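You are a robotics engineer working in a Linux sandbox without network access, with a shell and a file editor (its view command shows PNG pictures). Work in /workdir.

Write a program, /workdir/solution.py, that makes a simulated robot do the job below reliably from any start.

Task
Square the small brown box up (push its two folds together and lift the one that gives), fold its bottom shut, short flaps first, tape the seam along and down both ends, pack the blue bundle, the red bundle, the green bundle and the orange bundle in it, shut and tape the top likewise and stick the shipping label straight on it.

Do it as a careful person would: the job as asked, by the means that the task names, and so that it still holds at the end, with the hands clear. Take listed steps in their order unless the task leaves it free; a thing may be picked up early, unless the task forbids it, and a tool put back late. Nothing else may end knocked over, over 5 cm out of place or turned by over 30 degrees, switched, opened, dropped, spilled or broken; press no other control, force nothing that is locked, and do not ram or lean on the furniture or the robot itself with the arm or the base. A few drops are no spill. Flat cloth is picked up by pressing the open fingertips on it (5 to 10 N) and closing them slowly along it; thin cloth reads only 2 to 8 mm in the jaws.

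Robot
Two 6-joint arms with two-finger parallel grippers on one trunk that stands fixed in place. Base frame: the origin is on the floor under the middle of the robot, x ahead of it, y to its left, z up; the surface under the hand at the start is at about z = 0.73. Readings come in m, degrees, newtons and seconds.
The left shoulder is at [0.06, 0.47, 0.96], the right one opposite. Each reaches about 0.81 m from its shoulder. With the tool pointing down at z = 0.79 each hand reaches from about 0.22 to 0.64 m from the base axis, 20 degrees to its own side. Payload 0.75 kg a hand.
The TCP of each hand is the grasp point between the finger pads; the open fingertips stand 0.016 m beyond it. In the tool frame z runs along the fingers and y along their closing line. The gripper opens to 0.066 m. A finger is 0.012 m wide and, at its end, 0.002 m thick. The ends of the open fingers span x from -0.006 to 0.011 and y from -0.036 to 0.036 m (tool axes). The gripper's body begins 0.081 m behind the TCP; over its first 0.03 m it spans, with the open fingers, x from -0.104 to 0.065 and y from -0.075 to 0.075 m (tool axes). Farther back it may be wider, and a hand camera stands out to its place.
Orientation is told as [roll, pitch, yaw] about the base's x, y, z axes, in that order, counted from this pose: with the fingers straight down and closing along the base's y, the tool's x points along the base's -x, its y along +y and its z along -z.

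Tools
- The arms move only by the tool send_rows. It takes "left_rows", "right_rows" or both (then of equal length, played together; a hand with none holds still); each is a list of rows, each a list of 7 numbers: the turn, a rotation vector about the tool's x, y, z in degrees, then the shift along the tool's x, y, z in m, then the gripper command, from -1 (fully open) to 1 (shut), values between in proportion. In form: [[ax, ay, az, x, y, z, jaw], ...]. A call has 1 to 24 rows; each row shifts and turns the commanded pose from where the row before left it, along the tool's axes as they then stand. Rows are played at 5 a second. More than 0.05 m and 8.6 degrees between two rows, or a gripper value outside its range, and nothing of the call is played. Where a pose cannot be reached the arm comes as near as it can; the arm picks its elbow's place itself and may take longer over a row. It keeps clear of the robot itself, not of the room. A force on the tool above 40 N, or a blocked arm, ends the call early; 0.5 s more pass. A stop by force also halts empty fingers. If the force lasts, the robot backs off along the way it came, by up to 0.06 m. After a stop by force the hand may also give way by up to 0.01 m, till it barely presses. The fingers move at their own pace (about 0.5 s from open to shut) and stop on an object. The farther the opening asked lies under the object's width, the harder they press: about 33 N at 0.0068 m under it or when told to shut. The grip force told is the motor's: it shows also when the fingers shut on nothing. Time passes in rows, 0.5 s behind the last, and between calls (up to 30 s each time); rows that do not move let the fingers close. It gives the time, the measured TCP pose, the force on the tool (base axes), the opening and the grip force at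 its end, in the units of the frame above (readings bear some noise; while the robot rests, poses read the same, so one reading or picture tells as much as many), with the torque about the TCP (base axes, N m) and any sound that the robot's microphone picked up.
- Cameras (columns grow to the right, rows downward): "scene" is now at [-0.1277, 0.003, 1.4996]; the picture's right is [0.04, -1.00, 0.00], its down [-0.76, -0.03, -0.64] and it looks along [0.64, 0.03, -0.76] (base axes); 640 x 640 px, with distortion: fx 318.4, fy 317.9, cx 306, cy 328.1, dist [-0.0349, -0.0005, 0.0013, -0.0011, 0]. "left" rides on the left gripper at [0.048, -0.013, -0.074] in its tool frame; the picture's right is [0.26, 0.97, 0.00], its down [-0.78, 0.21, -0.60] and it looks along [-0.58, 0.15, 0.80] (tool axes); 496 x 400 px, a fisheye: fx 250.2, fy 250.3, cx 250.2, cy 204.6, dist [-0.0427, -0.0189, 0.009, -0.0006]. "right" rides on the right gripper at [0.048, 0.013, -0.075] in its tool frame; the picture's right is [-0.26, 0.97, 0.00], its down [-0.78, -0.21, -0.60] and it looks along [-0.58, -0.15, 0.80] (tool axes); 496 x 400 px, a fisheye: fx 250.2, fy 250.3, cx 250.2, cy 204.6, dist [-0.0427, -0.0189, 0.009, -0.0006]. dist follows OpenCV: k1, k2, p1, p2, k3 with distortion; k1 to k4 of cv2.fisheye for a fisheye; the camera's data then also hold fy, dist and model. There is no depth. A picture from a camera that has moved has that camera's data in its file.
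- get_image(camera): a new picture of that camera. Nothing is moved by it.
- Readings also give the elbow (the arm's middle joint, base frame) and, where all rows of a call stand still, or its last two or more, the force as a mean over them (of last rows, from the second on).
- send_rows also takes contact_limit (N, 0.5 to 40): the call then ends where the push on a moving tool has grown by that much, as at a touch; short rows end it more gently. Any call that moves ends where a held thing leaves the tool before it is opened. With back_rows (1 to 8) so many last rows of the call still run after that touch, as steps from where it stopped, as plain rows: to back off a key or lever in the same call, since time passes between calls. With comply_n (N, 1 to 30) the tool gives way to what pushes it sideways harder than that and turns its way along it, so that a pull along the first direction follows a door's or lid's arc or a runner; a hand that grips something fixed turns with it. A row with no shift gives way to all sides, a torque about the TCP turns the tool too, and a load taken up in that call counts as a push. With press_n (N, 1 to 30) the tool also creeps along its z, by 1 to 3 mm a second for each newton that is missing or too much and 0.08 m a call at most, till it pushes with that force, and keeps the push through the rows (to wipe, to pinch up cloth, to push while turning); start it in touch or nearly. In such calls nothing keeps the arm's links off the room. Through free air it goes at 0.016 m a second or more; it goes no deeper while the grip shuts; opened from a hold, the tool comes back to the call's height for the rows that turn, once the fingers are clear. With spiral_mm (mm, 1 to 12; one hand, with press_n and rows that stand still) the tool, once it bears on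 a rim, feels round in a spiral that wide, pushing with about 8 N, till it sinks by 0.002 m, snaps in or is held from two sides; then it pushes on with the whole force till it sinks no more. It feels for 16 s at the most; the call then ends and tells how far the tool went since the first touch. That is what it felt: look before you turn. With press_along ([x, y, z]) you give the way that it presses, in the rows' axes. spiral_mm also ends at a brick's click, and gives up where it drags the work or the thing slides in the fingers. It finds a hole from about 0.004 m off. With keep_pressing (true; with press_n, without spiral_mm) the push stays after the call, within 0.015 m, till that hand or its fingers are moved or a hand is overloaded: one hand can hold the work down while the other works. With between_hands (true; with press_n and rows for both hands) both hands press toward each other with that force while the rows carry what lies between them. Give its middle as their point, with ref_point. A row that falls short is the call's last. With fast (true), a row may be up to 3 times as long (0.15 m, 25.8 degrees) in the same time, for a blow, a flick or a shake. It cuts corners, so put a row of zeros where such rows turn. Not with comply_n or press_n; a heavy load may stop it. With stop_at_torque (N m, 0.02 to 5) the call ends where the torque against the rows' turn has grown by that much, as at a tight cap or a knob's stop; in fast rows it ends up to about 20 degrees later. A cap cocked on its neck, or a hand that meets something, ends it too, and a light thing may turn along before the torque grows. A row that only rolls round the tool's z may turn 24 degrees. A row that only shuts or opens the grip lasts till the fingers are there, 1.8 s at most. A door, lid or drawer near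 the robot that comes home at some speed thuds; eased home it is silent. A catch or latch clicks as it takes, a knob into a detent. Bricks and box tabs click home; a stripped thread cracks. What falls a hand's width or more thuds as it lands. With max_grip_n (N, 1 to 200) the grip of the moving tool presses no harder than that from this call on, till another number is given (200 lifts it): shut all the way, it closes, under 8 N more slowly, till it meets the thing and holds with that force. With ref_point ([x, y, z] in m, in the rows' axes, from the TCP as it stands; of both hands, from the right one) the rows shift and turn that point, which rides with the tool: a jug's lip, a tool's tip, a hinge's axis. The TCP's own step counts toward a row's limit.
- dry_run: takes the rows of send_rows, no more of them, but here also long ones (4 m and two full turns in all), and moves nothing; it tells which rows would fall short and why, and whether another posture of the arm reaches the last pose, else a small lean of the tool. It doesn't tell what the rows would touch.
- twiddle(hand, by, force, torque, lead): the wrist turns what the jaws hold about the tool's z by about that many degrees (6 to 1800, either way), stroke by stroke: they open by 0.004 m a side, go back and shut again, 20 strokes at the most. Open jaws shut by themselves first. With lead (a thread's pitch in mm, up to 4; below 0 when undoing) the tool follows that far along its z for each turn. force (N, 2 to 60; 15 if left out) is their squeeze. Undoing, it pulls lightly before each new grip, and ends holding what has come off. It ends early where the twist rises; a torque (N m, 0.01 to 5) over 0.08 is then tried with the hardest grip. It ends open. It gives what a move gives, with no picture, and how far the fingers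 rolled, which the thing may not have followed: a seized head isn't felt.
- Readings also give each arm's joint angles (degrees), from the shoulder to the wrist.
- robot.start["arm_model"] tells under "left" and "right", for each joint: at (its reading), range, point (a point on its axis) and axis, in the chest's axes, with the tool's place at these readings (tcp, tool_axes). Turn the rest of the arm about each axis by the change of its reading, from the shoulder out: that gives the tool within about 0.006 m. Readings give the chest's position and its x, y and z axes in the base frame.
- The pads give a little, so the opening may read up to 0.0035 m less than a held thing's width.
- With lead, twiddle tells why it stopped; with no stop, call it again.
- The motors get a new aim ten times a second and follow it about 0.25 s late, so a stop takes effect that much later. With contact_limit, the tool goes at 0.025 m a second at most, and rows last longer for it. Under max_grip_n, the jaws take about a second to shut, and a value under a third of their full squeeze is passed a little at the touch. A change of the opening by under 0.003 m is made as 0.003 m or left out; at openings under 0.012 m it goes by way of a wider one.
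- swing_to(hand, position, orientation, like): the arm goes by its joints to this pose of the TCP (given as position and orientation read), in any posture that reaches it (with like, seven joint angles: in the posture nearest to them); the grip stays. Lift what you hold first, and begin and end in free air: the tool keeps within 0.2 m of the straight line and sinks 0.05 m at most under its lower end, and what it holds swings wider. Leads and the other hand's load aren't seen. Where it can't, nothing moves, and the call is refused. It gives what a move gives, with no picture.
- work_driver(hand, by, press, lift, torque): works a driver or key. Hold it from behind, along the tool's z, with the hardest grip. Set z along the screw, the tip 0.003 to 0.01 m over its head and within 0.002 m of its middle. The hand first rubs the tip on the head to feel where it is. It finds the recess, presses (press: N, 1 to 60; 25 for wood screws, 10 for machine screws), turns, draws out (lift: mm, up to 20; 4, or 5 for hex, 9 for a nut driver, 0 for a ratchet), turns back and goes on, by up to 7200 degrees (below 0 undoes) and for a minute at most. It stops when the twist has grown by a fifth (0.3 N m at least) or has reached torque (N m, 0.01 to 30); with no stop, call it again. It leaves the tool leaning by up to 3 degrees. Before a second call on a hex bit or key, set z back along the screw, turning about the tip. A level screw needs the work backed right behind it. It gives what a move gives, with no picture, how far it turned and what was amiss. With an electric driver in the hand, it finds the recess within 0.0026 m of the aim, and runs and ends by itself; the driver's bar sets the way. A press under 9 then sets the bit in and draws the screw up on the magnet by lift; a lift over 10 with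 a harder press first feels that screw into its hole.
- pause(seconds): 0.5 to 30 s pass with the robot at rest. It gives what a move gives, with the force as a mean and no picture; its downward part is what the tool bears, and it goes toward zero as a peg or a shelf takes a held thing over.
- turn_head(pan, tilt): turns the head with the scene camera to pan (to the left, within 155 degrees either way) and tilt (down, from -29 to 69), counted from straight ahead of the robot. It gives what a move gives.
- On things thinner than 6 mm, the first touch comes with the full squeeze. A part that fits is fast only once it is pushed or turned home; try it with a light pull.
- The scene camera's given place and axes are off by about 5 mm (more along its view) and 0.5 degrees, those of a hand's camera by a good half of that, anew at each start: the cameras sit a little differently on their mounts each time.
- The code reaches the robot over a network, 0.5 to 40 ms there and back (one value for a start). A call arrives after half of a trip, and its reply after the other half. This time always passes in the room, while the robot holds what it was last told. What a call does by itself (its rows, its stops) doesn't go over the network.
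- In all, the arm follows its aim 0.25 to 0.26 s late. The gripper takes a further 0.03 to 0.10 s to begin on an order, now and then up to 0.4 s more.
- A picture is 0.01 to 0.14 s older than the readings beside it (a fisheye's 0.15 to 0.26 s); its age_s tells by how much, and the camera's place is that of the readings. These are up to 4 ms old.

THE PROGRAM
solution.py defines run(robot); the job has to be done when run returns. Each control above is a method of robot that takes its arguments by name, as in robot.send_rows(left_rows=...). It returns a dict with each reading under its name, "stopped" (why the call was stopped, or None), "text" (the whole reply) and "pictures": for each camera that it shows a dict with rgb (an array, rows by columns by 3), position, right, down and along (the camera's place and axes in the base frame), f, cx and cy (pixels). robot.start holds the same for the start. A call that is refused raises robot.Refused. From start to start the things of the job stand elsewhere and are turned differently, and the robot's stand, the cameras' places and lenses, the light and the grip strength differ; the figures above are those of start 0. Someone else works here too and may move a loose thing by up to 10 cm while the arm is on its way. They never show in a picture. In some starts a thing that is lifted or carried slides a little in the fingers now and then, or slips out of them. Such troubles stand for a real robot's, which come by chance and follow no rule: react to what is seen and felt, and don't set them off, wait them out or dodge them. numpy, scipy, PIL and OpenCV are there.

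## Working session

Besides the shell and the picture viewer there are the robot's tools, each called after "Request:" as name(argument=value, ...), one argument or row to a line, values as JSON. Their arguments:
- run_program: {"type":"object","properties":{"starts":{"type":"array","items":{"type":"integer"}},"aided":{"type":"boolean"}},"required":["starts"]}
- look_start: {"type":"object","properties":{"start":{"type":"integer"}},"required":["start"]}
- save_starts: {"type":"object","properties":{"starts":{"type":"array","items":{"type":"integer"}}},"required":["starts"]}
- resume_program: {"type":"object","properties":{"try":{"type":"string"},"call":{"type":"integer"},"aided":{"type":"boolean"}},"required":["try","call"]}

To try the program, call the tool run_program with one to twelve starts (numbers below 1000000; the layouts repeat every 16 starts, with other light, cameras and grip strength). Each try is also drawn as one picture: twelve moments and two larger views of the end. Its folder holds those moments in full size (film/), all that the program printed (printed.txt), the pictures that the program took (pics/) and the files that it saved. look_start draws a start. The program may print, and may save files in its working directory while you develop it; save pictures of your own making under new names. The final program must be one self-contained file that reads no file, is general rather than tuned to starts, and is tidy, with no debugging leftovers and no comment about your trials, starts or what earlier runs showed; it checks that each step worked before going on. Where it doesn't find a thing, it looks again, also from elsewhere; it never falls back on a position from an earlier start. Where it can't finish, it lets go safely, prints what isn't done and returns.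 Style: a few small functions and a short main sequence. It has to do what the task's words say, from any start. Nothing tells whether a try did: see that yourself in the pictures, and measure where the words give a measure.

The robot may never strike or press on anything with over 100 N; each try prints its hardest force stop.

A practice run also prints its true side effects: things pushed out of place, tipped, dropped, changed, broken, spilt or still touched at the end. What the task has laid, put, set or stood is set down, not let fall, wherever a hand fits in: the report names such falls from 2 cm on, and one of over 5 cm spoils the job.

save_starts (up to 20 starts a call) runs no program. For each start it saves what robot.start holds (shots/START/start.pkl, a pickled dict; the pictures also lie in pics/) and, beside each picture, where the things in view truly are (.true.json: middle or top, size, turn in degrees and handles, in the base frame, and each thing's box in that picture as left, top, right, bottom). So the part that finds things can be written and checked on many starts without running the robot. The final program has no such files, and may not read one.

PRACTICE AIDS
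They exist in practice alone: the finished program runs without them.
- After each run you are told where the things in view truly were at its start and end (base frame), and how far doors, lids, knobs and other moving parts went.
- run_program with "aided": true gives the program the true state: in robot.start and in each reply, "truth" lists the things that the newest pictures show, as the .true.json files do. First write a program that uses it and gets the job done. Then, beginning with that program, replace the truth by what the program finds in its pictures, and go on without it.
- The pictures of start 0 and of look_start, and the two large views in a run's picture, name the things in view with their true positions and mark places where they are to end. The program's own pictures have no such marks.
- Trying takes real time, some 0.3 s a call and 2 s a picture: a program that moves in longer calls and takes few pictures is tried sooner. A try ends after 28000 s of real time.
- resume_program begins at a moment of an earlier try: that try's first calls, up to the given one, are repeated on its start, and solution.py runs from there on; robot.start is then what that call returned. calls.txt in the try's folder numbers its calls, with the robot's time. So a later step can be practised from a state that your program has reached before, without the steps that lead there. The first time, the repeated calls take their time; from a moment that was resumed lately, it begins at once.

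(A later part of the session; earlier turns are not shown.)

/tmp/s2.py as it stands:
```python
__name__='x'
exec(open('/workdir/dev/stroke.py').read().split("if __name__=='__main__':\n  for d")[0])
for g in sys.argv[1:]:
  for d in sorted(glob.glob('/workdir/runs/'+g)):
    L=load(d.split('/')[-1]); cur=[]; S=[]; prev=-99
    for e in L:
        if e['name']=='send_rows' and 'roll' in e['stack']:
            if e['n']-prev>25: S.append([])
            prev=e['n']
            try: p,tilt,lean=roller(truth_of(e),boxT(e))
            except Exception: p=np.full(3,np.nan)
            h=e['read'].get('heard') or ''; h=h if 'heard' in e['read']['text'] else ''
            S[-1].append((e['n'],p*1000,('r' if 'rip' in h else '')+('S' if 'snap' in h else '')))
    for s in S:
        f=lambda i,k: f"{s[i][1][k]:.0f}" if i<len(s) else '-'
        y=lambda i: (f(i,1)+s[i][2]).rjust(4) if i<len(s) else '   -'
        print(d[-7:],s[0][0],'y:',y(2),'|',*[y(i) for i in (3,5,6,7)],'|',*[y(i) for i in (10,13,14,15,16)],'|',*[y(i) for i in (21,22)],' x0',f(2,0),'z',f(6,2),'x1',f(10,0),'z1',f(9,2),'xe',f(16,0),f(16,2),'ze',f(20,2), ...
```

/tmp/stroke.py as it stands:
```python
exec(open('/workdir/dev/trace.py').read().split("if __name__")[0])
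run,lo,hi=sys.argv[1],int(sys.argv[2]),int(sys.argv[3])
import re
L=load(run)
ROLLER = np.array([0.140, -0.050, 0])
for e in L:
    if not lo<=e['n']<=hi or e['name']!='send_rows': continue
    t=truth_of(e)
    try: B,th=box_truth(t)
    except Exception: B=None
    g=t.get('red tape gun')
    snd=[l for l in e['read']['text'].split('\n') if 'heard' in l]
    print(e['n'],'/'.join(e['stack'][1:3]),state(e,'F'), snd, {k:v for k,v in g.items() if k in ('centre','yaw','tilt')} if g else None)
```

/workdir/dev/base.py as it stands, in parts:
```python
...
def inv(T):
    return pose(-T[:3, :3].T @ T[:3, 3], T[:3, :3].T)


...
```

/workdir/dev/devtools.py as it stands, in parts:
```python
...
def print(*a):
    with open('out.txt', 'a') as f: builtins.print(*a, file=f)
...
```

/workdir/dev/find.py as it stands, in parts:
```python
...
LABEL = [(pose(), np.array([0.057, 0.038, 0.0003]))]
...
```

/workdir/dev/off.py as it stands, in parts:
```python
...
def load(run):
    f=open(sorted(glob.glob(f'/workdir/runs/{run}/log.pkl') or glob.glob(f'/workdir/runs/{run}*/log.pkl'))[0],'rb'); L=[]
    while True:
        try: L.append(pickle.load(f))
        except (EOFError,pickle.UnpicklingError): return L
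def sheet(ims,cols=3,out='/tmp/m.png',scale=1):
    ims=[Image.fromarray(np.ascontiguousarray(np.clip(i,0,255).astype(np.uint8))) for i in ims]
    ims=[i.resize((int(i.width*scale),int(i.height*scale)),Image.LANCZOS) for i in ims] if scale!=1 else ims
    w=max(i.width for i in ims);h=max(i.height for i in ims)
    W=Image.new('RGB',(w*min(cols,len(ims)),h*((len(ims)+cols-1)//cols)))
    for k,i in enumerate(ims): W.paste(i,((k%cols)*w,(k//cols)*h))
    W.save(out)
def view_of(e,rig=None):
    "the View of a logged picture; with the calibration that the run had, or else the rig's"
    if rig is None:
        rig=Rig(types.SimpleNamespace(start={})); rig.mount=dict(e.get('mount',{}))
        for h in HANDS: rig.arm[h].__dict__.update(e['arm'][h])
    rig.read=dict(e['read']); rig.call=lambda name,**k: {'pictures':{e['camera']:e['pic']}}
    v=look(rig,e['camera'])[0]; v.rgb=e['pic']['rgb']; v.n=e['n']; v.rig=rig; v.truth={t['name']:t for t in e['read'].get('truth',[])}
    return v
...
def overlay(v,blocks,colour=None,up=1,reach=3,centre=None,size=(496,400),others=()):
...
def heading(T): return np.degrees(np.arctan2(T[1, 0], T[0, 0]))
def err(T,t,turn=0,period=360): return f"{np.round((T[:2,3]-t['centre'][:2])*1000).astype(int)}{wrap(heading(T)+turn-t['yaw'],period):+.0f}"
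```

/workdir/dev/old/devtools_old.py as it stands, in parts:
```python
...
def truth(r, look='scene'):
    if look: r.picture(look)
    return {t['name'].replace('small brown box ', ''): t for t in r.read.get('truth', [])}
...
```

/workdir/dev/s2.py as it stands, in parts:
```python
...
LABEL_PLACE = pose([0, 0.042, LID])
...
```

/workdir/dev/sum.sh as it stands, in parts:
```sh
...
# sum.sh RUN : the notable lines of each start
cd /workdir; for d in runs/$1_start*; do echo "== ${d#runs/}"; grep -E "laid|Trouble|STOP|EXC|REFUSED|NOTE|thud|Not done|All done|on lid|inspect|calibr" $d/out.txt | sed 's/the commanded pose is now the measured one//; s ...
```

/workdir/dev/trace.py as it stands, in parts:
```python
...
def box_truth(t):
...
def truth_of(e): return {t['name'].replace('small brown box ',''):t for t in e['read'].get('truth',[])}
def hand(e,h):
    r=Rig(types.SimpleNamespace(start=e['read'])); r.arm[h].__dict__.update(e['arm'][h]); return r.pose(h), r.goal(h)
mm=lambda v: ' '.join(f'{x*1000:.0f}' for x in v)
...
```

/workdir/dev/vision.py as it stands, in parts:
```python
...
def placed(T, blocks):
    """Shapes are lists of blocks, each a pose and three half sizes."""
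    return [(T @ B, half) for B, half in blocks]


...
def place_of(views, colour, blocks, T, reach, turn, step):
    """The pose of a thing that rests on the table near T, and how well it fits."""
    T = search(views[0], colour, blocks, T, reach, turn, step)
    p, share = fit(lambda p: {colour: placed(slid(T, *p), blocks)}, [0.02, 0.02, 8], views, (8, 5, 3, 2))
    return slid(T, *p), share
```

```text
truly, at the start (base frame, m): small brown box middle [0.446, 0.072, 0.732], turned -90.0 degrees; blue bundle middle [0.312, 0.346, 0.78], turned 113.0 degrees; small brown box inside top [0.391, 0.072, 0.816], turned -90.0 degrees; red bundle middle [0.409, 0.339, 0.78], turned 91.0 degrees; green bundle middle [0.501, 0.31, 0.78], turned -89.0 degrees; orange bundle middle [0.611, 0.317, 0.78], turned -138.0 degrees; shipping label middle [0.521, -0.29, 0.805], turned -90.0 degrees; small brown box back bottom flap middle [0.343, -0.092, 0.741], turned to 0.0 degrees (shut 90.0, open 0.0); small brown box front bottom flap middle [0.343, 0.072, 0.732], turned to 0.0 degrees (shut 90.0, open 0.0); small brown box left bottom flap middle [0.347, 0.1, 0.739], turned to 0.0 degrees (shut 90.0, open 0.0); small brown box back wall middle [0.446, -0.092, 0.741], turned to 178.0 degrees (shut 90.0, open 0.0); small brown box left wall middle [0.446, 0.1, 0.739], turned to 2.0 degrees (shut 90.0, open 0.0); small brown box back top flap middle [0.549, -0.092, 0.741], turned to 0.0 degrees (shut 90.0, open 0.0); small brown box left top flap middle [0.545, 0.1, 0.739], turned to 0.0 degrees (shut 90.0, open 0.0); small brown box front top flap middle [0.549, 0.072, 0.732], turned to 0.0 degrees (shut 90.0, open 0.0); leaflet middle [0.735, -0.01, 0.863], turned -90.0 degrees
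truly, at the end (base frame, m): small brown box middle [0.432, 0.013, 0.792], turned -32.0 degrees; shipping label middle [0.376, -0.097, 0.855], turned 59.0 degrees; red tape gun middle [0.482, -0.438, 0.759], turned 7.0 degrees; label feeder middle [0.547, -0.29, 0.767], turned -90.0 degrees; small brown box back top flap middle [0.368, -0.096, 0.853], turned to 90.3 degrees (shut 90.0, open 0.0); small brown box back wall middle [0.346, -0.132, 0.792], turned to 91.1 degrees (shut 90.0, open 0.0); small brown box right top flap middle [0.449, -0.096, 0.849], turned to 90.0 degrees (shut 90.0, open 0.0)
truly, parts that move: small brown box back bottom flap turns from 90 (shut) to 0 (open) degrees: 0 at the start, 0 to 90.3 on the way, 90 at the end; small brown box front bottom flap turns from 90 (shut) to 0 (open) degrees: 0 at the start, 0 to 90.3 on the way, 90 at the end; small brown box left bottom flap turns from 90 (shut) to 0 (open) degrees: 0 at the start, -0.5 to 144.2 on the way, 89.7 at the end; small brown box back wall turns from 90 (shut) to 0 (open) degrees: 178 at the start, 45.2 to 178 on the way, 91.1 at the end; small brown box left wall turns from 90 (shut) to 0 (open) degrees: 2 at the start, 2 to 134.8 on the way, 88.9 at the end; small brown box back top flap turns from 90 (shut) to 0 (open) degrees: 0 at the start, -1.6 to 90.3 on the way, 90.3 at the end; small brown box left top flap turns from 90 (shut) to 0 (open) degrees: 0 at the start, -1.2 to 100.1 on the way, 90 at the end; small brown box front top flap turns from 90 (shut) to 0 (open) degrees: 0 at the start, 0 to 90.3 on the way, 90.1 at the end

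start 55: the program ran to its end; ended at 1206 s after 988 calls; force stops 0; side effects: none; picture: runs/086_start55/film.png
truly, at the start (base frame, m): blue bundle middle [0.309, 0.264, 0.78], turned 77.0 degrees; small brown box inside top [0.419, 0.028, 0.816], turned -91.0 degrees; red bundle middle [0.408, 0.236, 0.78], turned -106.0 degrees; green bundle middle [0.508, 0.23, 0.78], turned -98.0 degrees; orange bundle middle [0.7, 0.248, 0.78], turned 48.0 degrees; shipping label middle [0.487, -0.315, 0.805], turned -98.0 degrees; small brown box back bottom flap middle [0.368, -0.136, 0.741], turned to 0.0 degrees (shut 90.0, open 0.0); small brown box back wall middle [0.471, -0.138, 0.741], turned to 178.0 degrees (shut 90.0, open 0.0); small brown box front bottom flap middle [0.371, 0.029, 0.732], turned to 0.0 degrees (shut 90.0, open 0.0); small brown box left bottom flap middle [0.375, 0.056, 0.739], turned to 0.0 degrees (shut 90.0, open 0.0); small brown box left wall middle [0.474, 0.055, 0.739], turned to 2.0 degrees (shut 90.0, open 0.0); small brown box back top flap middle [0.573, -0.139, 0.741], turned to 0.0 degrees (shut 90.0, open 0.0); label feeder middle [0.512, -0.319, 0.767], turned -98.0 degrees; small brown box front top flap middle [0.576, 0.026, 0.732], turned to 0.0 degrees (shut 90.0, open 0.0); small brown box left top flap middle [0.572, 0.053, 0.739], turned to 0.0 degrees (shut 90.0, open 0.0); leaflet middle [0.72, -0.075, 0.863], turned -93.0 degrees
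truly, at the end (base frame, m): small brown box middle [0.426, -0.002, 0.792], turned -33.0 degrees; shipping label middle [0.357, -0.104, 0.855], turned 57.0 degrees; red tape gun middle [0.477, -0.545, 0.759], turned -4.0 degrees; label feeder middle [0.512, -0.319, 0.767], turned -98.0 degrees; small brown box back top flap middle [0.357, -0.108, 0.853], turned to 90.2 degrees (shut 90.0, open 0.0); small brown box back wall middle [0.334, -0.143, 0.792], turned to 90.3 degrees (shut 90.0, open 0.0); small brown box right top flap middle [0.438, -0.111, 0.849], turned to 89.9 degrees (shut 90.0, open 0.0); small brown box right wall middle [0.473, -0.134, 0.792], turned to 89.7 degrees (shut 90.0, open 0.0)
truly, parts that move: small brown box back bottom flap turns from 90 (shut) to 0 (open) degrees: 0 at the start, 0 to 90.3 on the way, 90 at the end; small brown box back wall turns from 90 (shut) to 0 (open) degrees: 178 at the start, 45 to 178 on the way, 90.3 at the end; small brown box front bottom flap turns from 90 (shut) to 0 (open) degrees: 0 at the start, 0 to 90.3 on the way, 90 at the end; small brown box left bottom flap turns from 90 (shut) to 0 (open) degrees: 0 at the start, -0.9 to 143.9 on the way, 89.7 at the end; small brown box left wall turns from 90 (shut) to 0 (open) degrees: 2 at the start, 2 to 135 on the way, 89.7 at the end; small brown box back top flap turns from 90 (shut) to 0 (open) degrees: 0 at the start, -1.2 to 90.3 on the way, 90.2 at the end; small brown box front top flap turns from 90 (shut) to 0 (open) degrees: 0 at the start, 0 to 90.3 on the way, 90.2 at the end; small brown box left top flap turns from 90 (shut) to 0 (open) degrees: 0 at the start, -0.4 to 97.8 on the way, 89.9 at the end

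start 56: the program ran to its end; ended at 1226 s after 1029 calls; force stops 0; side effects: none; picture: runs/086_start56/film.png
truly, at the start (base frame, m): small brown box middle [0.404, -0.047, 0.732], turned -72.0 degrees; blue bundle middle [0.312, 0.208, 0.78], turned 91.0 degrees; small brown box inside top [0.352, -0.064, 0.816], turned -72.0 degrees; red bundle middle [0.423, 0.192, 0.78], turned -90.0 degrees; green bundle middle [0.524, 0.172, 0.78], turned -96.0 degrees; orange bundle middle [0.64, 0.235, 0.78], turned 87.0 degrees; shipping label middle [0.529, -0.364, 0.805], turned -98.0 degrees; small brown box left bottom flap middle [0.302, -0.051, 0.739], turned to 0.0 degrees (shut 90.0, open 0.0); small brown box front bottom flap middle [0.307, -0.079, 0.732], turned to 0.0 degrees (shut 90.0, open 0.0); small brown box left wall middle [0.396, -0.021, 0.739], turned to 2.0 degrees (shut 90.0, open 0.0); small brown box back bottom flap middle [0.358, -0.236, 0.741], turned to 0.0 degrees (shut 90.0, open 0.0); small brown box back wall middle [0.456, -0.204, 0.741], turned to 178.0 degrees (shut 90.0, open 0.0); small brown box left top flap middle [0.489, 0.01, 0.739], turned to 0.0 degrees (shut 90.0, open 0.0); small brown box front top flap middle [0.502, -0.015, 0.732], turned to -0.0 degrees (shut 90.0, open 0.0); small brown box back top flap middle [0.553, -0.172, 0.741], turned to 0.0 degrees (shut 90.0, open 0.0)
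truly, at the end (base frame, m): small brown box middle [0.434, 0.002, 0.792], turned -33.0 degrees; shipping label middle [0.366, -0.102, 0.855], turned 58.0 degrees; label feeder middle [0.555, -0.368, 0.767], turned -98.0 degrees; red tape gun middle [0.544, -0.58, 0.759], turned 8.0 degrees; small brown box back top flap middle [0.368, -0.106, 0.853], turned to 90.2 degrees (shut 90.0, open 0.0); small brown box back wall middle [0.345, -0.142, 0.792], turned to 91.2 degrees (shut 90.0, open 0.0); small brown box right top flap middle [0.448, -0.108, 0.849], turned to 89.9 degrees (shut 90.0, open 0.0); small brown box right wall middle [0.483, -0.13, 0.792], turned to 88.8 degrees (shut 90.0, open 0.0)
truly, parts that move: small brown box left bottom flap turns from 90 (shut) to 0 (open) degrees: 0 at the start, -0.6 to 144.3 on the way, 89.7 at the end; small brown box front bottom flap turns from 90 (shut) to 0 (open) degrees: 0 at the start, 0 to 90.3 on the way, 90 at the end; small brown box left wall turns from 90 (shut) to 0 (open) degrees: 2 at the start, 2 to 135 on the way, 88.8 at the end; small brown box back bottom flap turns from 90 (shut) to 0 (open) degrees: 0 at the start, 0 to 90.3 on the way, 90 at the end; small brown box back wall turns from 90 (shut) to 0 (open) degrees: 178 at the start, 45 to 178 on the way, 91.2 at the end; small brown box left top flap turns from 90 (shut) to 0 (open) degrees: 0 at the start, -0.2 to 100.2 on the way, 89.9 at the end; small brown box front top flap turns from 90 (shut) to 0 (open) degrees: -0 at the start, -0.1 to 90.3 on the way, 90.2 at the end; small brown box back top flap turns from 90 (shut) to 0 (open) degrees: 0 at the start, -1.7 to 90.3 on the way, 90.2 at the end

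start 57: the program ran to its end; ended at 1301 s after 1081 calls; force stops 1, the hardest at 53 N; side effects: none; picture: runs/086_start57/film.png
truly, at the start (base frame, m): blue bundle middle [0.337, 0.186, 0.78], turned 83.0 degrees; small brown box inside top [0.391, -0.027, 0.816], turned -90.0 degrees; red bundle middle [0.347, 0.302, 0.78], turned 175.0 degrees; green bundle middle [0.429, 0.176, 0.78], turned -106.0 degrees; orange bundle middle [0.631, 0.198, 0.78], turned -156.0 degrees; shipping label middle [0.521, -0.39, 0.805], turned -90.0 degrees; small brown box back bottom flap middle [0.343, -0.192, 0.741], turned to 0.0 degrees (shut 90.0, open 0.0); small brown box front bottom flap middle [0.343, -0.027, 0.732], turned to 0.0 degrees (shut 90.0, open 0.0); small brown box left bottom flap middle [0.347, 0.0, 0.739], turned to 0.0 degrees (shut 90.0, open 0.0); small brown box back wall middle [0.446, -0.192, 0.741], turned to 178.0 degrees (shut 90.0, open 0.0); small brown box left wall middle [0.446, 0.0, 0.739], turned to 2.0 degrees (shut 90.0, open 0.0); small brown box back top flap middle [0.549, -0.192, 0.741], turned to 0.0 degrees (shut 90.0, open 0.0); small brown box front top flap middle [0.549, -0.027, 0.732], turned to 0.0 degrees (shut 90.0, open 0.0); small brown box left top flap middle [0.545, 0.0, 0.739], turned to 0.0 degrees (shut 90.0, open 0.0); label feeder middle [0.547, -0.39, 0.767], turned -90.0 degrees; leaflet middle [0.735, -0.11, 0.863], turned -90.0 degrees
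truly, at the end (base frame, m): small brown box middle [0.411, -0.025, 0.792], turned -27.0 degrees; shipping label middle [0.349, -0.136, 0.856], turned 63.0 degrees; small brown box right top flap middle [0.436, -0.133, 0.849], turned to 89.9 degrees (shut 90.0, open 0.0); small brown box back top flap middle [0.356, -0.139, 0.853], turned to 90.2 degrees (shut 90.0, open 0.0); small brown box front top flap middle [0.391, -0.062, 0.853], turned to 90.2 degrees (shut 90.0, open 0.0); small brown box right wall middle [0.473, -0.152, 0.792], turned to 88.8 degrees (shut 90.0, open 0.0); small brown box back wall middle [0.337, -0.177, 0.792], turned to 91.2 degrees (shut 90.0, open 0.0); small brown box left top flap middle [0.312, -0.068, 0.849], turned to 89.9 degrees (shut 90.0, open 0.0); small brown box left wall middle [0.274, -0.05, 0.792], turned to 88.8 degrees (shut 90.0, open 0.0); label feeder middle [0.547, -0.39, 0.767], turned -90.0 degrees; leaflet middle [0.735, -0.11, 0.863], turned -90.0 degrees; red tape gun middle [0.476, -0.551, 0.759], turned 2.0 degrees
truly, parts that move: small brown box back bottom flap turns from 90 (shut) to 0 (open) degrees: 0 at the start, 0 to 90.3 on the way, 90 at the end; small brown box front bottom flap turns from 90 (shut) to 0 (open) degrees: 0 at the start, 0 to 90.3 on the way, 90 at the end; small brown box left bottom flap turns from 90 (shut) to 0 (open) degrees: 0 at the start, -1 to 143.7 on the way, 89.7 at the end; small brown box back wall turns from 90 (shut) to 0 (open) degrees: 178 at the start, 45 to 178 on the way, 91.2 at the end; small brown box left wall turns from 90 (shut) to 0 (open) degrees: 2 at the start, 2 to 135 on the way, 88.8 at the end; small brown box back top flap turns from 90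 (shut) to 0 (open) degrees: 0 at the start, -8.3 to 90.3 on the way, 90.2 at the end; small brown box front top flap turns from 90 (shut) to 0 (open) degrees: 0 at the start, 0 to 90.3 on the way, 90.2 at the end; small brown box left top flap turns from 90 (shut) to 0 (open) degrees: 0 at the start, -1.6 to 100.6 on the way, 89.9 at the end

start 60: the program ran to its end; ended at 1143 s after 956 calls; force stops 0; side effects: none; picture: runs/086_start60/film.png
truly, at the start (base frame, m): blue bundle middle [0.369, 0.331, 0.78], turned -88.0 degrees; small brown box inside top [0.389, 0.087, 0.816], turned -93.0 degrees; red bundle middle [0.458, 0.299, 0.78], turned -104.0 degrees; green bundle middle [0.555, 0.268, 0.78], turned -91.0 degrees; orange bundle middle [0.671, 0.257, 0.78], turned 6.0 degrees; shipping label middle [0.529, -0.334, 0.805], turned -71.0 degrees; small brown box back bottom flap middle [0.333, -0.075, 0.741], turned to 0.0 degrees (shut 90.0, open 0.0); small brown box back wall middle [0.435, -0.08, 0.741], turned to 178.0 degrees (shut 90.0, open 0.0); small brown box front bottom flap middle [0.341, 0.089, 0.732], turned to 0.0 degrees (shut 90.0, open 0.0); small brown box left bottom flap middle [0.346, 0.117, 0.739], turned to 0.0 degrees (shut 90.0, open 0.0); small brown box left wall middle [0.445, 0.112, 0.739], turned to 2.0 degrees (shut 90.0, open 0.0); small brown box back top flap middle [0.538, -0.086, 0.741], turned to 0.0 degrees (shut 90.0, open 0.0); small brown box front top flap middle [0.546, 0.079, 0.732], turned to 0.0 degrees (shut 90.0, open 0.0); small brown box left top flap middle [0.544, 0.107, 0.739], turned to 0.0 degrees (shut 90.0, open 0.0); label feeder middle [0.553, -0.326, 0.767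], turned -71.0 degrees; leaflet middle [0.76, -0.088, 0.863], turned -92.0 degrees
truly, at the end (base frame, m): small brown box middle [0.447, 0.01, 0.792], turned -33.0 degrees; shipping label middle [0.384, -0.098, 0.855], turned 58.0 degrees; label feeder middle [0.553, -0.326, 0.767], turned -71.0 degrees; red tape gun middle [0.574, -0.539, 0.759], turned 6.0 degrees; small brown box back top flap middle [0.382, -0.099, 0.853], turned to 90.2 degrees (shut 90.0, open 0.0); small brown box back wall middle [0.359, -0.134, 0.792], turned to 91.8 degrees (shut 90.0, open 0.0); small brown box right top flap middle [0.461, -0.101, 0.849], turned to 89.9 degrees (shut 90.0, open 0.0)
truly, parts that move: small brown box back bottom flap turns from 90 (shut) to 0 (open) degrees: 0 at the start, 0 to 90.3 on the way, 90 at the end; small brown box back wall turns from 90 (shut) to 0 (open) degrees: 178 at the start, 45 to 178 on the way, 91.8 at the end; small brown box front bottom flap turns from 90 (shut) to 0 (open) degrees: 0 at the start, 0 to 90.3 on the way, 90 at the end; small brown box left bottom flap turns from 90 (shut) to 0 (open) degrees: 0 at the start, 0 to 143.8 on the way, 89.7 at the end; small brown box left wall turns from 90 (shut) to 0 (open) degrees: 2 at the start, 2 to 135 on the way, 88.2 at the end; small brown box back top flap turns from 90 (shut) to 0 (open) degrees: 0 at the start, -1.2 to 90.3 on the way, 90.2 at the end; small brown box front top flap turns from 90 (shut) to 0 (open) degrees: 0 at the start, 0 to 90.3 on the way, 90.2 at the end; small brown box left top flap turns from 90 (shut) to 0 (open) degrees: 0 at the start, -1 to 99.6 on the way, 89.9 at the end
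```

```bash
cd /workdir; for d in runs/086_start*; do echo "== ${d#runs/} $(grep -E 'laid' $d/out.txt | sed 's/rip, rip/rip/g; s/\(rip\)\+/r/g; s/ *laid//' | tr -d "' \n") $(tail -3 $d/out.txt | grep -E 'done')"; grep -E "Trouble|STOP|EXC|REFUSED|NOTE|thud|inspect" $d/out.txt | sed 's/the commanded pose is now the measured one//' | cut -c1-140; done
```

```text
== 086_start48 [r,r,r,r,,,,snap][r,r,r,r,,r,snap,][r,r,r,r,,r,snap,] All done.
   REFUSED 321 swing_to it found no way there; nothing moved
Trouble in tape_seam: the tape has not taken all along 398
   REFUSED 422 swing_to it found no way there; nothing moved
   REFUSED 897 swing_to it found no way there; nothing moved
== 086_start49 [r,r,r,r,,r,snap,][r,r,r,r,r,r,snap,] All done.
== 086_start50 [r,r,r,r,,r,snap,][r,r,r,r,,r,snap,] Not done: stick the label on; lay the tape gun back
Trouble in tape_seam: the tape gun has slid in the fingers 819
   REFUSED 867 swing_to it found no way there; nothing moved
Trouble in stick_label: the label is not straight 1042
   STOP 1068 stick_label/take_label/enter stopped in row 6 (right hand): the force on the tool passed its limit at 40 N (t
Trouble in stick_label: stopped in row 6 (right hand): the force on the tool passed its limit at 40 N (the readings are from after the stop)
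   STOP 1089 stick_label/take_label/enter stopped in row 6 (right hand): the force on the tool passed its limit at 40 N (t
Trouble in stick_label: stopped in row 6 (right hand): the force on the tool passed its limit at 40 N (the readings are from after the stop)
   STOP 1110 stick_label/take_label/enter stopped in row 6 (right hand): the force on the tool passed its limit at 40 N (t
Trouble in stick_label: stopped in row 6 (right hand): the force on the tool passed its limit at 40 N (the readings are from after the stop)
   STOP 1131 stick_label/take_label/enter stopped in row 6 (right hand): the force on the tool passed its limit at 40 N (t
Trouble in stick_label: stopped in row 6 (right hand): the force on the tool passed its limit at 40 N (the readings are from after the stop)
== 086_start51 [r,r,r,r,,r,snap,][r,r,r,r,,r,snap,] All done.
   REFUSED 396 swing_to it found no way there; nothing moved
   REFUSED 895 swing_to it found no way there; nothing moved
== 086_start52 [r,r,r,r,r,r,snap,][r,r,r,r,,r,snap,] All done.
   REFUSED 766 swing_to it found no way there; nothing moved
== 086_start53 [r,r,r,r,,r,snap,][r,r,r,r,,r,snap,] All done.
   REFUSED 793 swing_to it found no way there; nothing moved
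   REFUSED 895 swing_to it found no way there; nothing moved
Trouble in stick_label: the right hand does not reach [ 0.459 -0.128  0.879] 918
== 086_start54 [r,r,r,r,,r,snap,][r,r,r,r,,r,snap,] Not done: stick the label on; lay the tape gun back
   REFUSED 396 swing_to it found no way there; nothing moved
   REFUSED 898 swing_to it found no way there; nothing moved
Trouble in stick_label: the label is not on the box 938
   STOP 976 stick_label/take_label/enter stopped in row 6 (right hand): the force on the tool passed its limit at 40 N (t
Trouble in stick_label: stopped in row 6 (right hand): the force on the tool passed its limit at 40 N (the readings are from after the stop)
   STOP 1008 stick_label/take_label/enter stopped in row 6 (right hand): the force on the tool passed its limit at 40 N (t
Trouble in stick_label: stopped in row 6 (right hand): the force on the tool passed its limit at 40 N (the readings are from after the stop)
   STOP 1029 stick_label/take_label/enter stopped in row 6 (right hand): the force on the tool passed its limit at 40 N (t
Trouble in stick_label: stopped in row 6 (right hand): the force on the tool passed its limit at 40 N (the readings are from after the stop)
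   STOP 1050 stick_label/take_label/enter stopped in row 6 (right hand): the force on the tool passed its limit at 40 N (t
Trouble in stick_label: stopped in row 6 (right hand): the force on the tool passed its limit at 40 N (the readings are from after the stop)
== 086_start55 [r,r,r,r,,r,snap,][r,r,r,r,,r,snap,] All done.
   REFUSED 791 swing_to it found no way there; nothing moved
== 086_start56 [r,r,r,r,,r,snap,][r,r,r,r,,r,snap,] All done.
   REFUSED 319 swing_to it found no way there; nothing moved
   REFUSED 833 swing_to it found no way there; nothing moved
== 086_start57 [r,r,r,r,,r,snap,][r,r,r,r,,r,snap,] 
   STOP 813 shut_top/push_flaps/move stopped in row 2 (left hand): the force on the tool passed its limit at 53 N (th
Trouble in shut_top: stopped in row 2 (left hand): the force on the tool passed its limit at 53 N (the readings are from after the stop);  8
   REFUSED 919 swing_to it found no way there; nothing moved
   NOTE 1052 stick_label/label_on_lid/locate right hand out of reach, : row 2 (row 2: joint 5 at its end (1 is at the shoulder); short by 0.
Trouble in stick_label: a pose is out of reach 1052
   NOTE 1055 let_go/release/move right hand out of reach, : row 1 (row 1: joint 5 at its end (1 is at the shoulder); short by 0.008 m and 0.
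Trouble in stick_label: a pose is out of reach 1055
   NOTE 1058 let_go/release/move right hand out of reach, : row 1 (row 1: joint 5 at its end (1 is at the shoulder); short by 0.007 m and 0.
Trouble in stick_label: a pose is out of reach 1058
   NOTE 1061 let_go/release/move right hand out of reach, : row 1 (row 1: joint 5 at its end (1 is at the shoulder); short by 0.008 m and 0.
Trouble in stick_label: a pose is out of reach 1061
   NOTE 1064 let_go/release/move right hand out of reach, : row 1 (row 1: joint 5 at its end (1 is at the shoulder); short by 0.008 m and 0.
Trouble in stick_label: a pose is out of reach 1064
   NOTE 1067 work/let_go/release right hand out of reach, : row 1 (row 1: joint 5 at its end (1 is at the shoulder); short by 0.008 m and 0.
   NOTE 1078 inspect/enter/travel right hand out of reach, : row 1 (row 1: joint 5 at its end (1 is at the shoulder); short by 0.009 m and 0
inspect a pose is out of reach
== 086_start60 [r,r,r,r,r,r,snap,][r,r,r,r,r,r,snap,] All done.
   REFUSED 289 swing_to it found no way there; nothing moved
   REFUSED 762 swing_to it found no way there; nothing moved
   REFUSED 861 swing_to it found no way there; nothing moved
== 086_start61 [r,r,r,r,,r,snap,][r,r,r,r,,r,snap,r,snap,r,snap,] All done.
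   REFUSED 763 swing_to it found no way there; nothing moved
```

```bash
cd /workdir; for d in runs/086_start*; do echo "${d#runs/086_} $(grep -E 'on lid' $d/out.txt | sed 's/   on lid//' | tr '\n' '|')"; done; grep -A12 "not on the box" runs/086_start54/out.txt | cut -c1-100; cat > /tmp/v.py <<'E'
__name__='x'
exec(open('/workdir/dev/off.py').read()); exec(open('/workdir/dev/s1.py').read()); exec(open('/workdir/dev/s2.py').read())
ims=[]
for r,n in (('086_start50',1042),('086_start54',938),('086_start57',1040)):
    L=[e for e in load(r) if 'pic' in e and e['n']<=n and e['camera']=='scene']; e=L[-1]; v=view_of(e)
    ims.append(overlay(v,[],up=4,centre=(.38,-.09,.85),size=(500,420)))
sheet(ims,3)
E
python3 /tmp/v.py
```

```text
start48  0.46 [58.  7.] -0.4| 0.98 [ -1. -10.] -0.3| 0.97 [ -1. -10.] -0.2|
start49  0.45 [60.  9.] -0.1| 0.96 [-11.  -7.] -0.7| 0.96 [-11.  -7.] -0.3|
start50  0.5 [62. 10.] -0.3| 0.71 [-9.  1.] 0.7| 0.67 [-9.  2.] 0.8| 0.67 [-9.  2.] 0.8| 0.67 [-9.  2.] 0.5| 0.68 [-9.  2.] 0.5| 0.67 [-9.  2.] 0.3|
start51  0.37 [22. 18.] -0.0| 0.99 [6. 3.] 0.5| 0.99 [6. 3.] 0.5|
start52  0.39 [-6. 10.] -0.3| 0.79 [-1.  1.] 0.1| 0.76 [-1.  1.] 0.1|
start53  0.48 [23. 14.] 0.0| 0.96 [-7. -1.] -0.8| 0.95 [-7. -1.] -0.6|
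start54  0.47 [60.  8.] -0.0| 0.59 [-9.  2.] 0.7| 0.59 [-9.  2.] 1.4| 0.59 [-9.  2.] 0.7| 0.59 [-9.  2.] 1.1| 0.57 [-9.  1.] 1.3|
start55  0.47 [61.  9.] -0.2| 0.85 [ 1. -1.] 0.4| 0.85 [ 1. -1.] 0.2|
start56  0.46 [50. 10.] -0.1| 0.85 [1. 0.] 0.4| 0.82 [1. 0.] 0.4|
start57  0.37 [-20.  19.] -0.2|
start60  0.66 [13. 12.] 0.8| 0.9 [-3.  1.] 0.3| 0.9 [-4.  1.] 0.4|
start61  0.62 [12. 13.] 1.3| 0.98 [-5.  4.] 0.9| 0.98 [-5.  4.] 0.8|
Trouble in stick_label: the label is not on the box 938
   locate 942 [(0.9, 91, [90, 89, 88, 90])]
   locate 946 [(0.9, 91, [90, 89, 88, 90])]
   on lid 0.59 [-9.  2.] 1.4
   hover label 0.36
   seek label 0.82
   hover label 0.2
   seek label 0.75
   STOP 976 stick_label/take_label/enter stopped in row 6 (right hand): the force on the tool passed
Trouble in stick_label: stopped in row 6 (right hand): the force on the tool passed its limit at 40 
   locate 986 [(0.9, 91, [90, 88, 88, 90])]
   locate 990 [(0.9, 91, [90, 88, 88, 90])]
   on lid 0.59 [-9.  2.] 0.7
```

View /tmp/m.png

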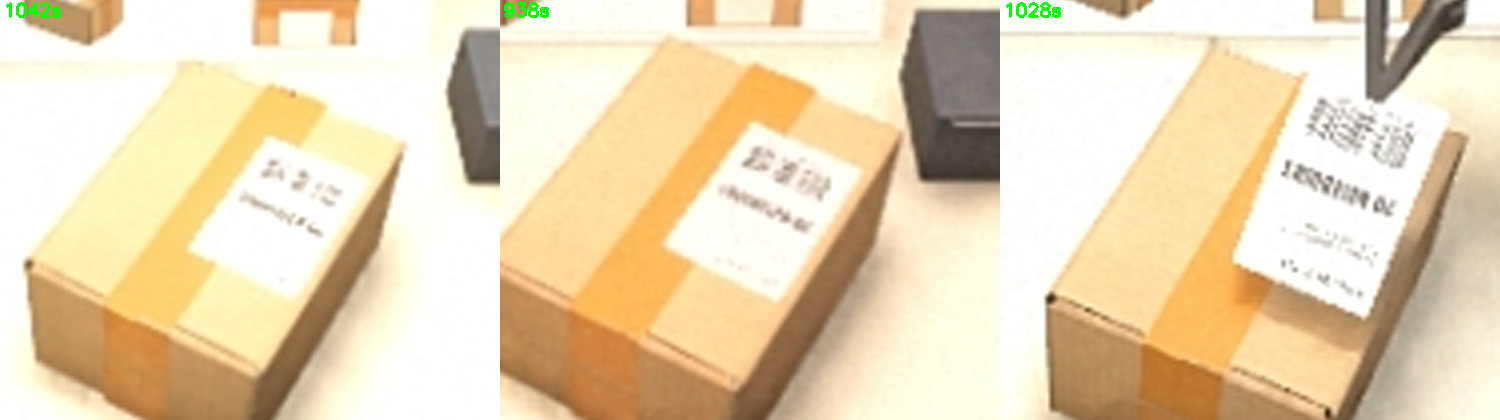

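```bash
cd /workdir; cat > /tmp/v.py <<'E'
__name__='x'
exec(open('/workdir/dev/off.py').read()); exec(open('/workdir/dev/s1.py').read()); exec(open('/workdir/dev/s2.py').read())
L=load('086_start54'); e=[e for e in L if 'pic' in e and e['n']<=938][-1]; v=view_of(e); s=pickle.loads(e['seen']); place=s['box']['T']@LABEL_PLACE
T,sh=place_of([v],'white',LABEL,place,.028,18,.004); print(sh,err(T,v.truth['shipping label'],-90,180))
ims=[overlay(v,placed(T,LABEL),'white',up=7,reach=2,centre=T[:3,3],size=(500,420))]
e=[e for e in L if 'pic' in e and e['n']<=976 and e['camera']=='scene'][-1]; v=view_of(e); s=pickle.loads(L[975]['seen']); print(s['label'][:3,3],heading(s['label']))
ims.append(overlay(v,placed(s['label'],LABEL),'white',up=3,reach=2,centre=(.52,-.29,.8),size=(500,420)))
sheet(ims,2)
E
python3 /tmp/v.py; python3 dev/trace.py 086_start57 796 822 -t F | cut -c1-170;  python3 dev/trace.py 086_start57 823 1030 -s | cut -c1-130 | tail -12
```

```text
0.594630076477128 [ 0 -5]+0
[ 0.4161 -0.1078  0.805 ] -34.397560390846195
== 086_start57 1080 calls 1300.8 s
796 shut_top/push_flaps box[374 -75 792] az147 th88 b1 f18 l96 r76 L[-2 -1 -0]F[4 5 7]
797 shut_top/push_flaps box[372 -79 792] az149 th88 b1 f17 l96 r76 L[2 2 -3]F[3 4 6]
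798 shut_top/push_flaps box[371 -81 792] az150 th88 b1 f17 l96 r75 L[9 7 0]F[ 0 10 10]
799 shut_top/push_flaps box[370 -89 792] az150 th88 b1 f15 l96 r74 L[14 6 10]F[ 2 12 19]
800 shut_top/rise box[369 -90 792] az150 th88 b1 f14 l87 r73 R[-2 1 3]F[ 1  1 -4]
803 shut_top/enter box[369 -90 792] az150 th88 b1 f14 l87 r73 R[-0 -0 1]F[0 2 2]
804 shut_top/push_flaps box[369 -90 792] az150 th88 b3 f14 l86 r73 R[2 2 23]F[-8 -8 33]
805 shut_top/push_flaps box[370 -90 792] az151 th89 b1 f11 l82 r73 R[2 3 7]F[-1  1 10]
806 shut_top/push_flaps box[370 -90 792] az151 th89 f11 l82 r73 R[0 2 3]F[0 1 5]
807 shut_top/push_flaps box[370 -90 792] az151 th89 f11 l82 r73 R[-1 2 0]F[0 0 4]
808 shut_top/push_flaps box[370 -90 792] az151 th89 b-4 f11 l82 r73 R[-1 0 -7]F[-1 -1  6]
809 shut_top/push_flaps box[370 -90 792] az151 th89 b-5 f11 l81 r73 R[-1 0 -6]F[1 2 6]
810 shut_top/push_flaps box[371 -90 792] az151 th89 b-8 f11 l81 r73 R[-1 -1 -6]F[1 4 7]
811 shut_top/push_flaps box[371 -90 792] az151 th89 b-8 f11 l81 r73 R[-1 -0 2]F[ 1  3 14]
812 shut_top/push_flaps box[371 -90 792] az151 th89 b-5 f10 l81 r72 L[14 4 21]F[ 1 16 33] R[4 3 15]F[ 1  1 26]
813 shut_top/push_flaps box[371 -94 792] az149 th89 b-1 f4 l69 r62 L[0 0 0]F[-3  6  2] R[0 0 0]F[-1  0  2]
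816 let_go/release box[371 -97 792] az149 th89 b1 f3 l58 r62 L[-3 -3 -5]F[ 6 -7 -1]
821 let_go/release box[371 -97 792] az149 th89 b-2 f3 l58 r48 R[-1 1 -1]F[ 5  5 -2]
837 shut_top/begin_folds box[371 -97 792] az149 th89 b-1 f3 l58 r48
847 shut_top/push_flaps box[371 -97 792] az149 th89 b-1 f3 l100 r89 L[-3 -2 -1] R[3 -4 4]
852 shut_top/span box[371 -97 792] az149 th89 b-1 f3 l101 r82 R[-8 4 -1]
864 shut_top/push_flaps box[370 -104 792] az151 th89 b-1 f57 l97 r87 L[-0 -1 0]
880 shut_top/push_flaps box[374 -101 792] az153 th89 b90 f90 l90 r90 L[-3 -0 6] R[-1 -0 4]
888 shut_top/let_flaps_set box[374 -101 792] az153 th89 b52 r88
915 tape_seam/take_gun box[374 -101 792] az153 th89 b52 r88 R[-5 2 -5]
974 tape_seam/run_tape box[374 -101 792] az153 th89 b90 f90 l90 r90 R[0 -1 0]
989 tape_seam/return_gun box[374 -101 792] az153 th89 b90 r90 R[-25 99 70]
993 tape_seam/locate box[374 -101 792] az153 th89 b90 r90
999 stick_label/label_on_lid box[374 -101 792] az153 th89 b90 r90
1018 stick_label/take_label box[374 -101 792] az153 th89 b90 f90 l90 r90 R[-1 -0 0]
```

View /tmp/m.png

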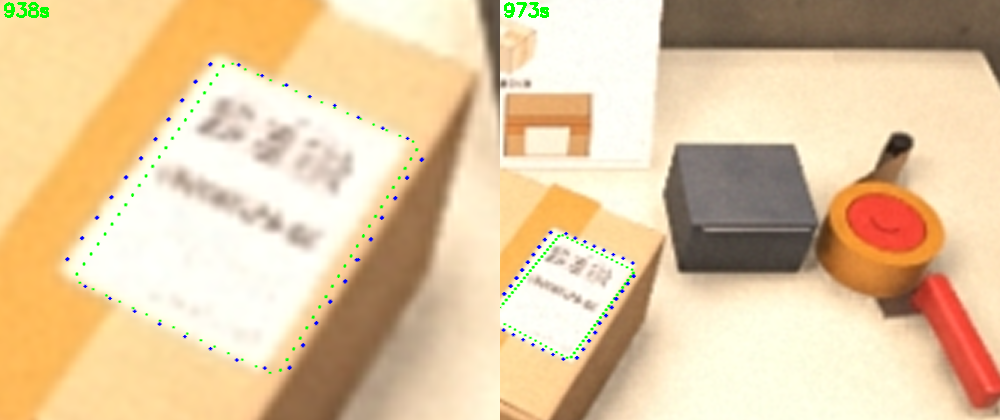

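```bash
cd /workdir; cat > /tmp/sp.py <<'E'
__name__='x'
exec(open('/workdir/dev/trace.py').read().split("if __name__")[0]); exec(open('/workdir/dev/s1.py').read()); exec(open('/workdir/dev/s2.py').read())
def fl(e):
    t=truth_of(e); return '/'.join(f"{t[k+' top flap']['now']:.0f}" if k+' top flap' in t else '?' for k in ('left','right'))
for g in sys.argv[1:]:
 for d in sorted(glob.glob('/workdir/runs/'+g)):
  L=load(d.split('/')[-1])
  for i,e in enumerate(L[:-1]):
    if 'span' in e['stack'] and 'span' not in L[i+1]['stack']:
        k=next(j for j in range(i,0,-1) if 'span' not in L[j]['stack']); B=box_truth(truth_of(e))[0]; S=pickle.loads(e['seen'])['box']['T']
        out=f"{d[-7:]} {e['n']} est[{mm((inv(B)@S)[:2,3])}]"
        for j in [k]+list(range(k+1,i+1)):
            P,G=hand(L[j],'right'); out+=f" {fl(L[j])}[{mm(((P[:3,3]-G[:3,3])@B[:3,:3])[::2])}]"
        m=next((j for j in range(i,len(L)) if 'push_flaps' in L[j]['stack']),i); out+=' then '+fl(L[m-1])+' '+fl(L[m+3])
        print(out)
E
python3 /tmp/sp.py '086_*' '085_*'
```

```text
start48 844 est[6 5] 100/93[-0 2] 100/90[10 -2] 100/88[12 -2] 100/88[11 -1] 100/88[11 -1] 100/88[10 -1] then 99/88 99/88
start49 708 est[-2 1] 101/94[2 -1] 101/94[6 -0] 101/94[6 -0] 101/94[6 -1] 101/94[2 -2] 101/96[-2 -2] then 96/96 96/96
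start50 724 est[-2 2] 100/93[0 1] 100/86[13 -2] 100/86[13 -2] 100/85[13 -2] 100/85[12 -1] 100/87[12 -4] then 98/85 98/85
start51 735 est[1 0] 100/91[-1 4] 100/87[13 -3] 100/86[14 -3] 100/86[13 -3] 100/85[13 -2] 100/86[12 -3] then 99/86 99/86
start52 713 est[4 -4] 100/92[-0 2] 100/87[11 -1] 100/85[12 -1] 100/85[12 -1] 100/85[12 -1] 100/86[10 -1] then 97/86 97/86
start53 740 est[1 -1] 100/93[-1 1] 100/91[8 -1] 100/86[12 -1] 100/86[13 -0] 100/86[12 -0] 100/88[11 -3] then 98/87 98/87
start54 731 est[-2 -0] 100/92[1 2] 100/94[7 0] 100/94[8 0] 100/94[6 1] 100/94[-1 0] 100/97[-4 -2] then 96/97 96/97
start55 737 est[1 -1] 96/94[-2 0] 97/91[7 -1] 97/86[11 -1] 97/86[11 -1] 97/86[11 -1] 97/87[9 -1] then 97/86 98/86
start56 779 est[3 5] 100/94[-1 0] 100/87[11 -2] 100/86[12 -2] 100/86[12 -2] 100/86[11 -2] 100/87[10 -2] then 99/86 99/86
start57 787 est[0 -3] 100/92[1 0] 100/79[14 -2] 100/79[14 -2] 100/79[14 -2] 100/78[14 -1] 100/77[10 1] then 96/77 96/77
start57 852 est[1 -2] 100/89[-5 4] 100/82[12 -2] 100/82[11 -2] 100/82[11 -2] 100/82[11 -1] 101/82[9 -1] then 97/82 97/82
start60 707 est[1 -3] 98/92[-1 2] 98/84[14 -2] 99/84[13 -2] 99/84[13 -2] 99/84[13 -2] 100/85[11 -3] then 99/84 99/84
start61 710 est[1 -3] 100/97[-0 -1] 100/88[12 -1] 100/88[12 -2] 100/88[12 -1] 100/88[12 -1] 100/88[10 -1] then 98/88 99/88
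start33 685 est[1 1] 100/91[0 2] 100/85[13 -1] 100/85[13 -1] 100/85[13 -1] 100/84[12 -0] 100/86[12 -2] then 98/86 97/86
start36 702 est[5 -1] 100/93[-1 2] 100/88[11 -1] 100/87[12 -1] 100/87[12 -1] 100/86[12 -1] 100/87[10 -1] then 97/87 98/87
start38 689 est[-1 0] 98/95[1 -1] 99/91[8 -0] 99/87[13 -0] 100/87[12 -0] 100/87[12 -0] 100/88[11 -0] then 96/88 96/88
start47 663 est[5 4] 97/91[1 3] 98/95[5 -1] 98/89[10 -1] 98/89[10 -2] 99/89[10 -2] 99/91[9 -3] then 98/91 98/90
start58 730 est[4 1] 100/90[-1 3] 100/84[12 -1] 100/83[13 -2] 100/82[13 -1] 100/82[13 -1] 100/83[11 -1] then 97/83 97/82
start59 722 est[-1 1] 100/92[1 3] 100/84[14 -1] 100/83[15 -1] 100/83[15 -1] 100/83[14 -1] 100/83[12 -0] then 98/83 98/83
start61 701 est[1 -3] 100/94[-0 2] 100/94[7 -1] 100/88[13 -1] 100/88[13 -1] 100/88[13 -1] 100/89[11 -2] then 99/89 99/89
```

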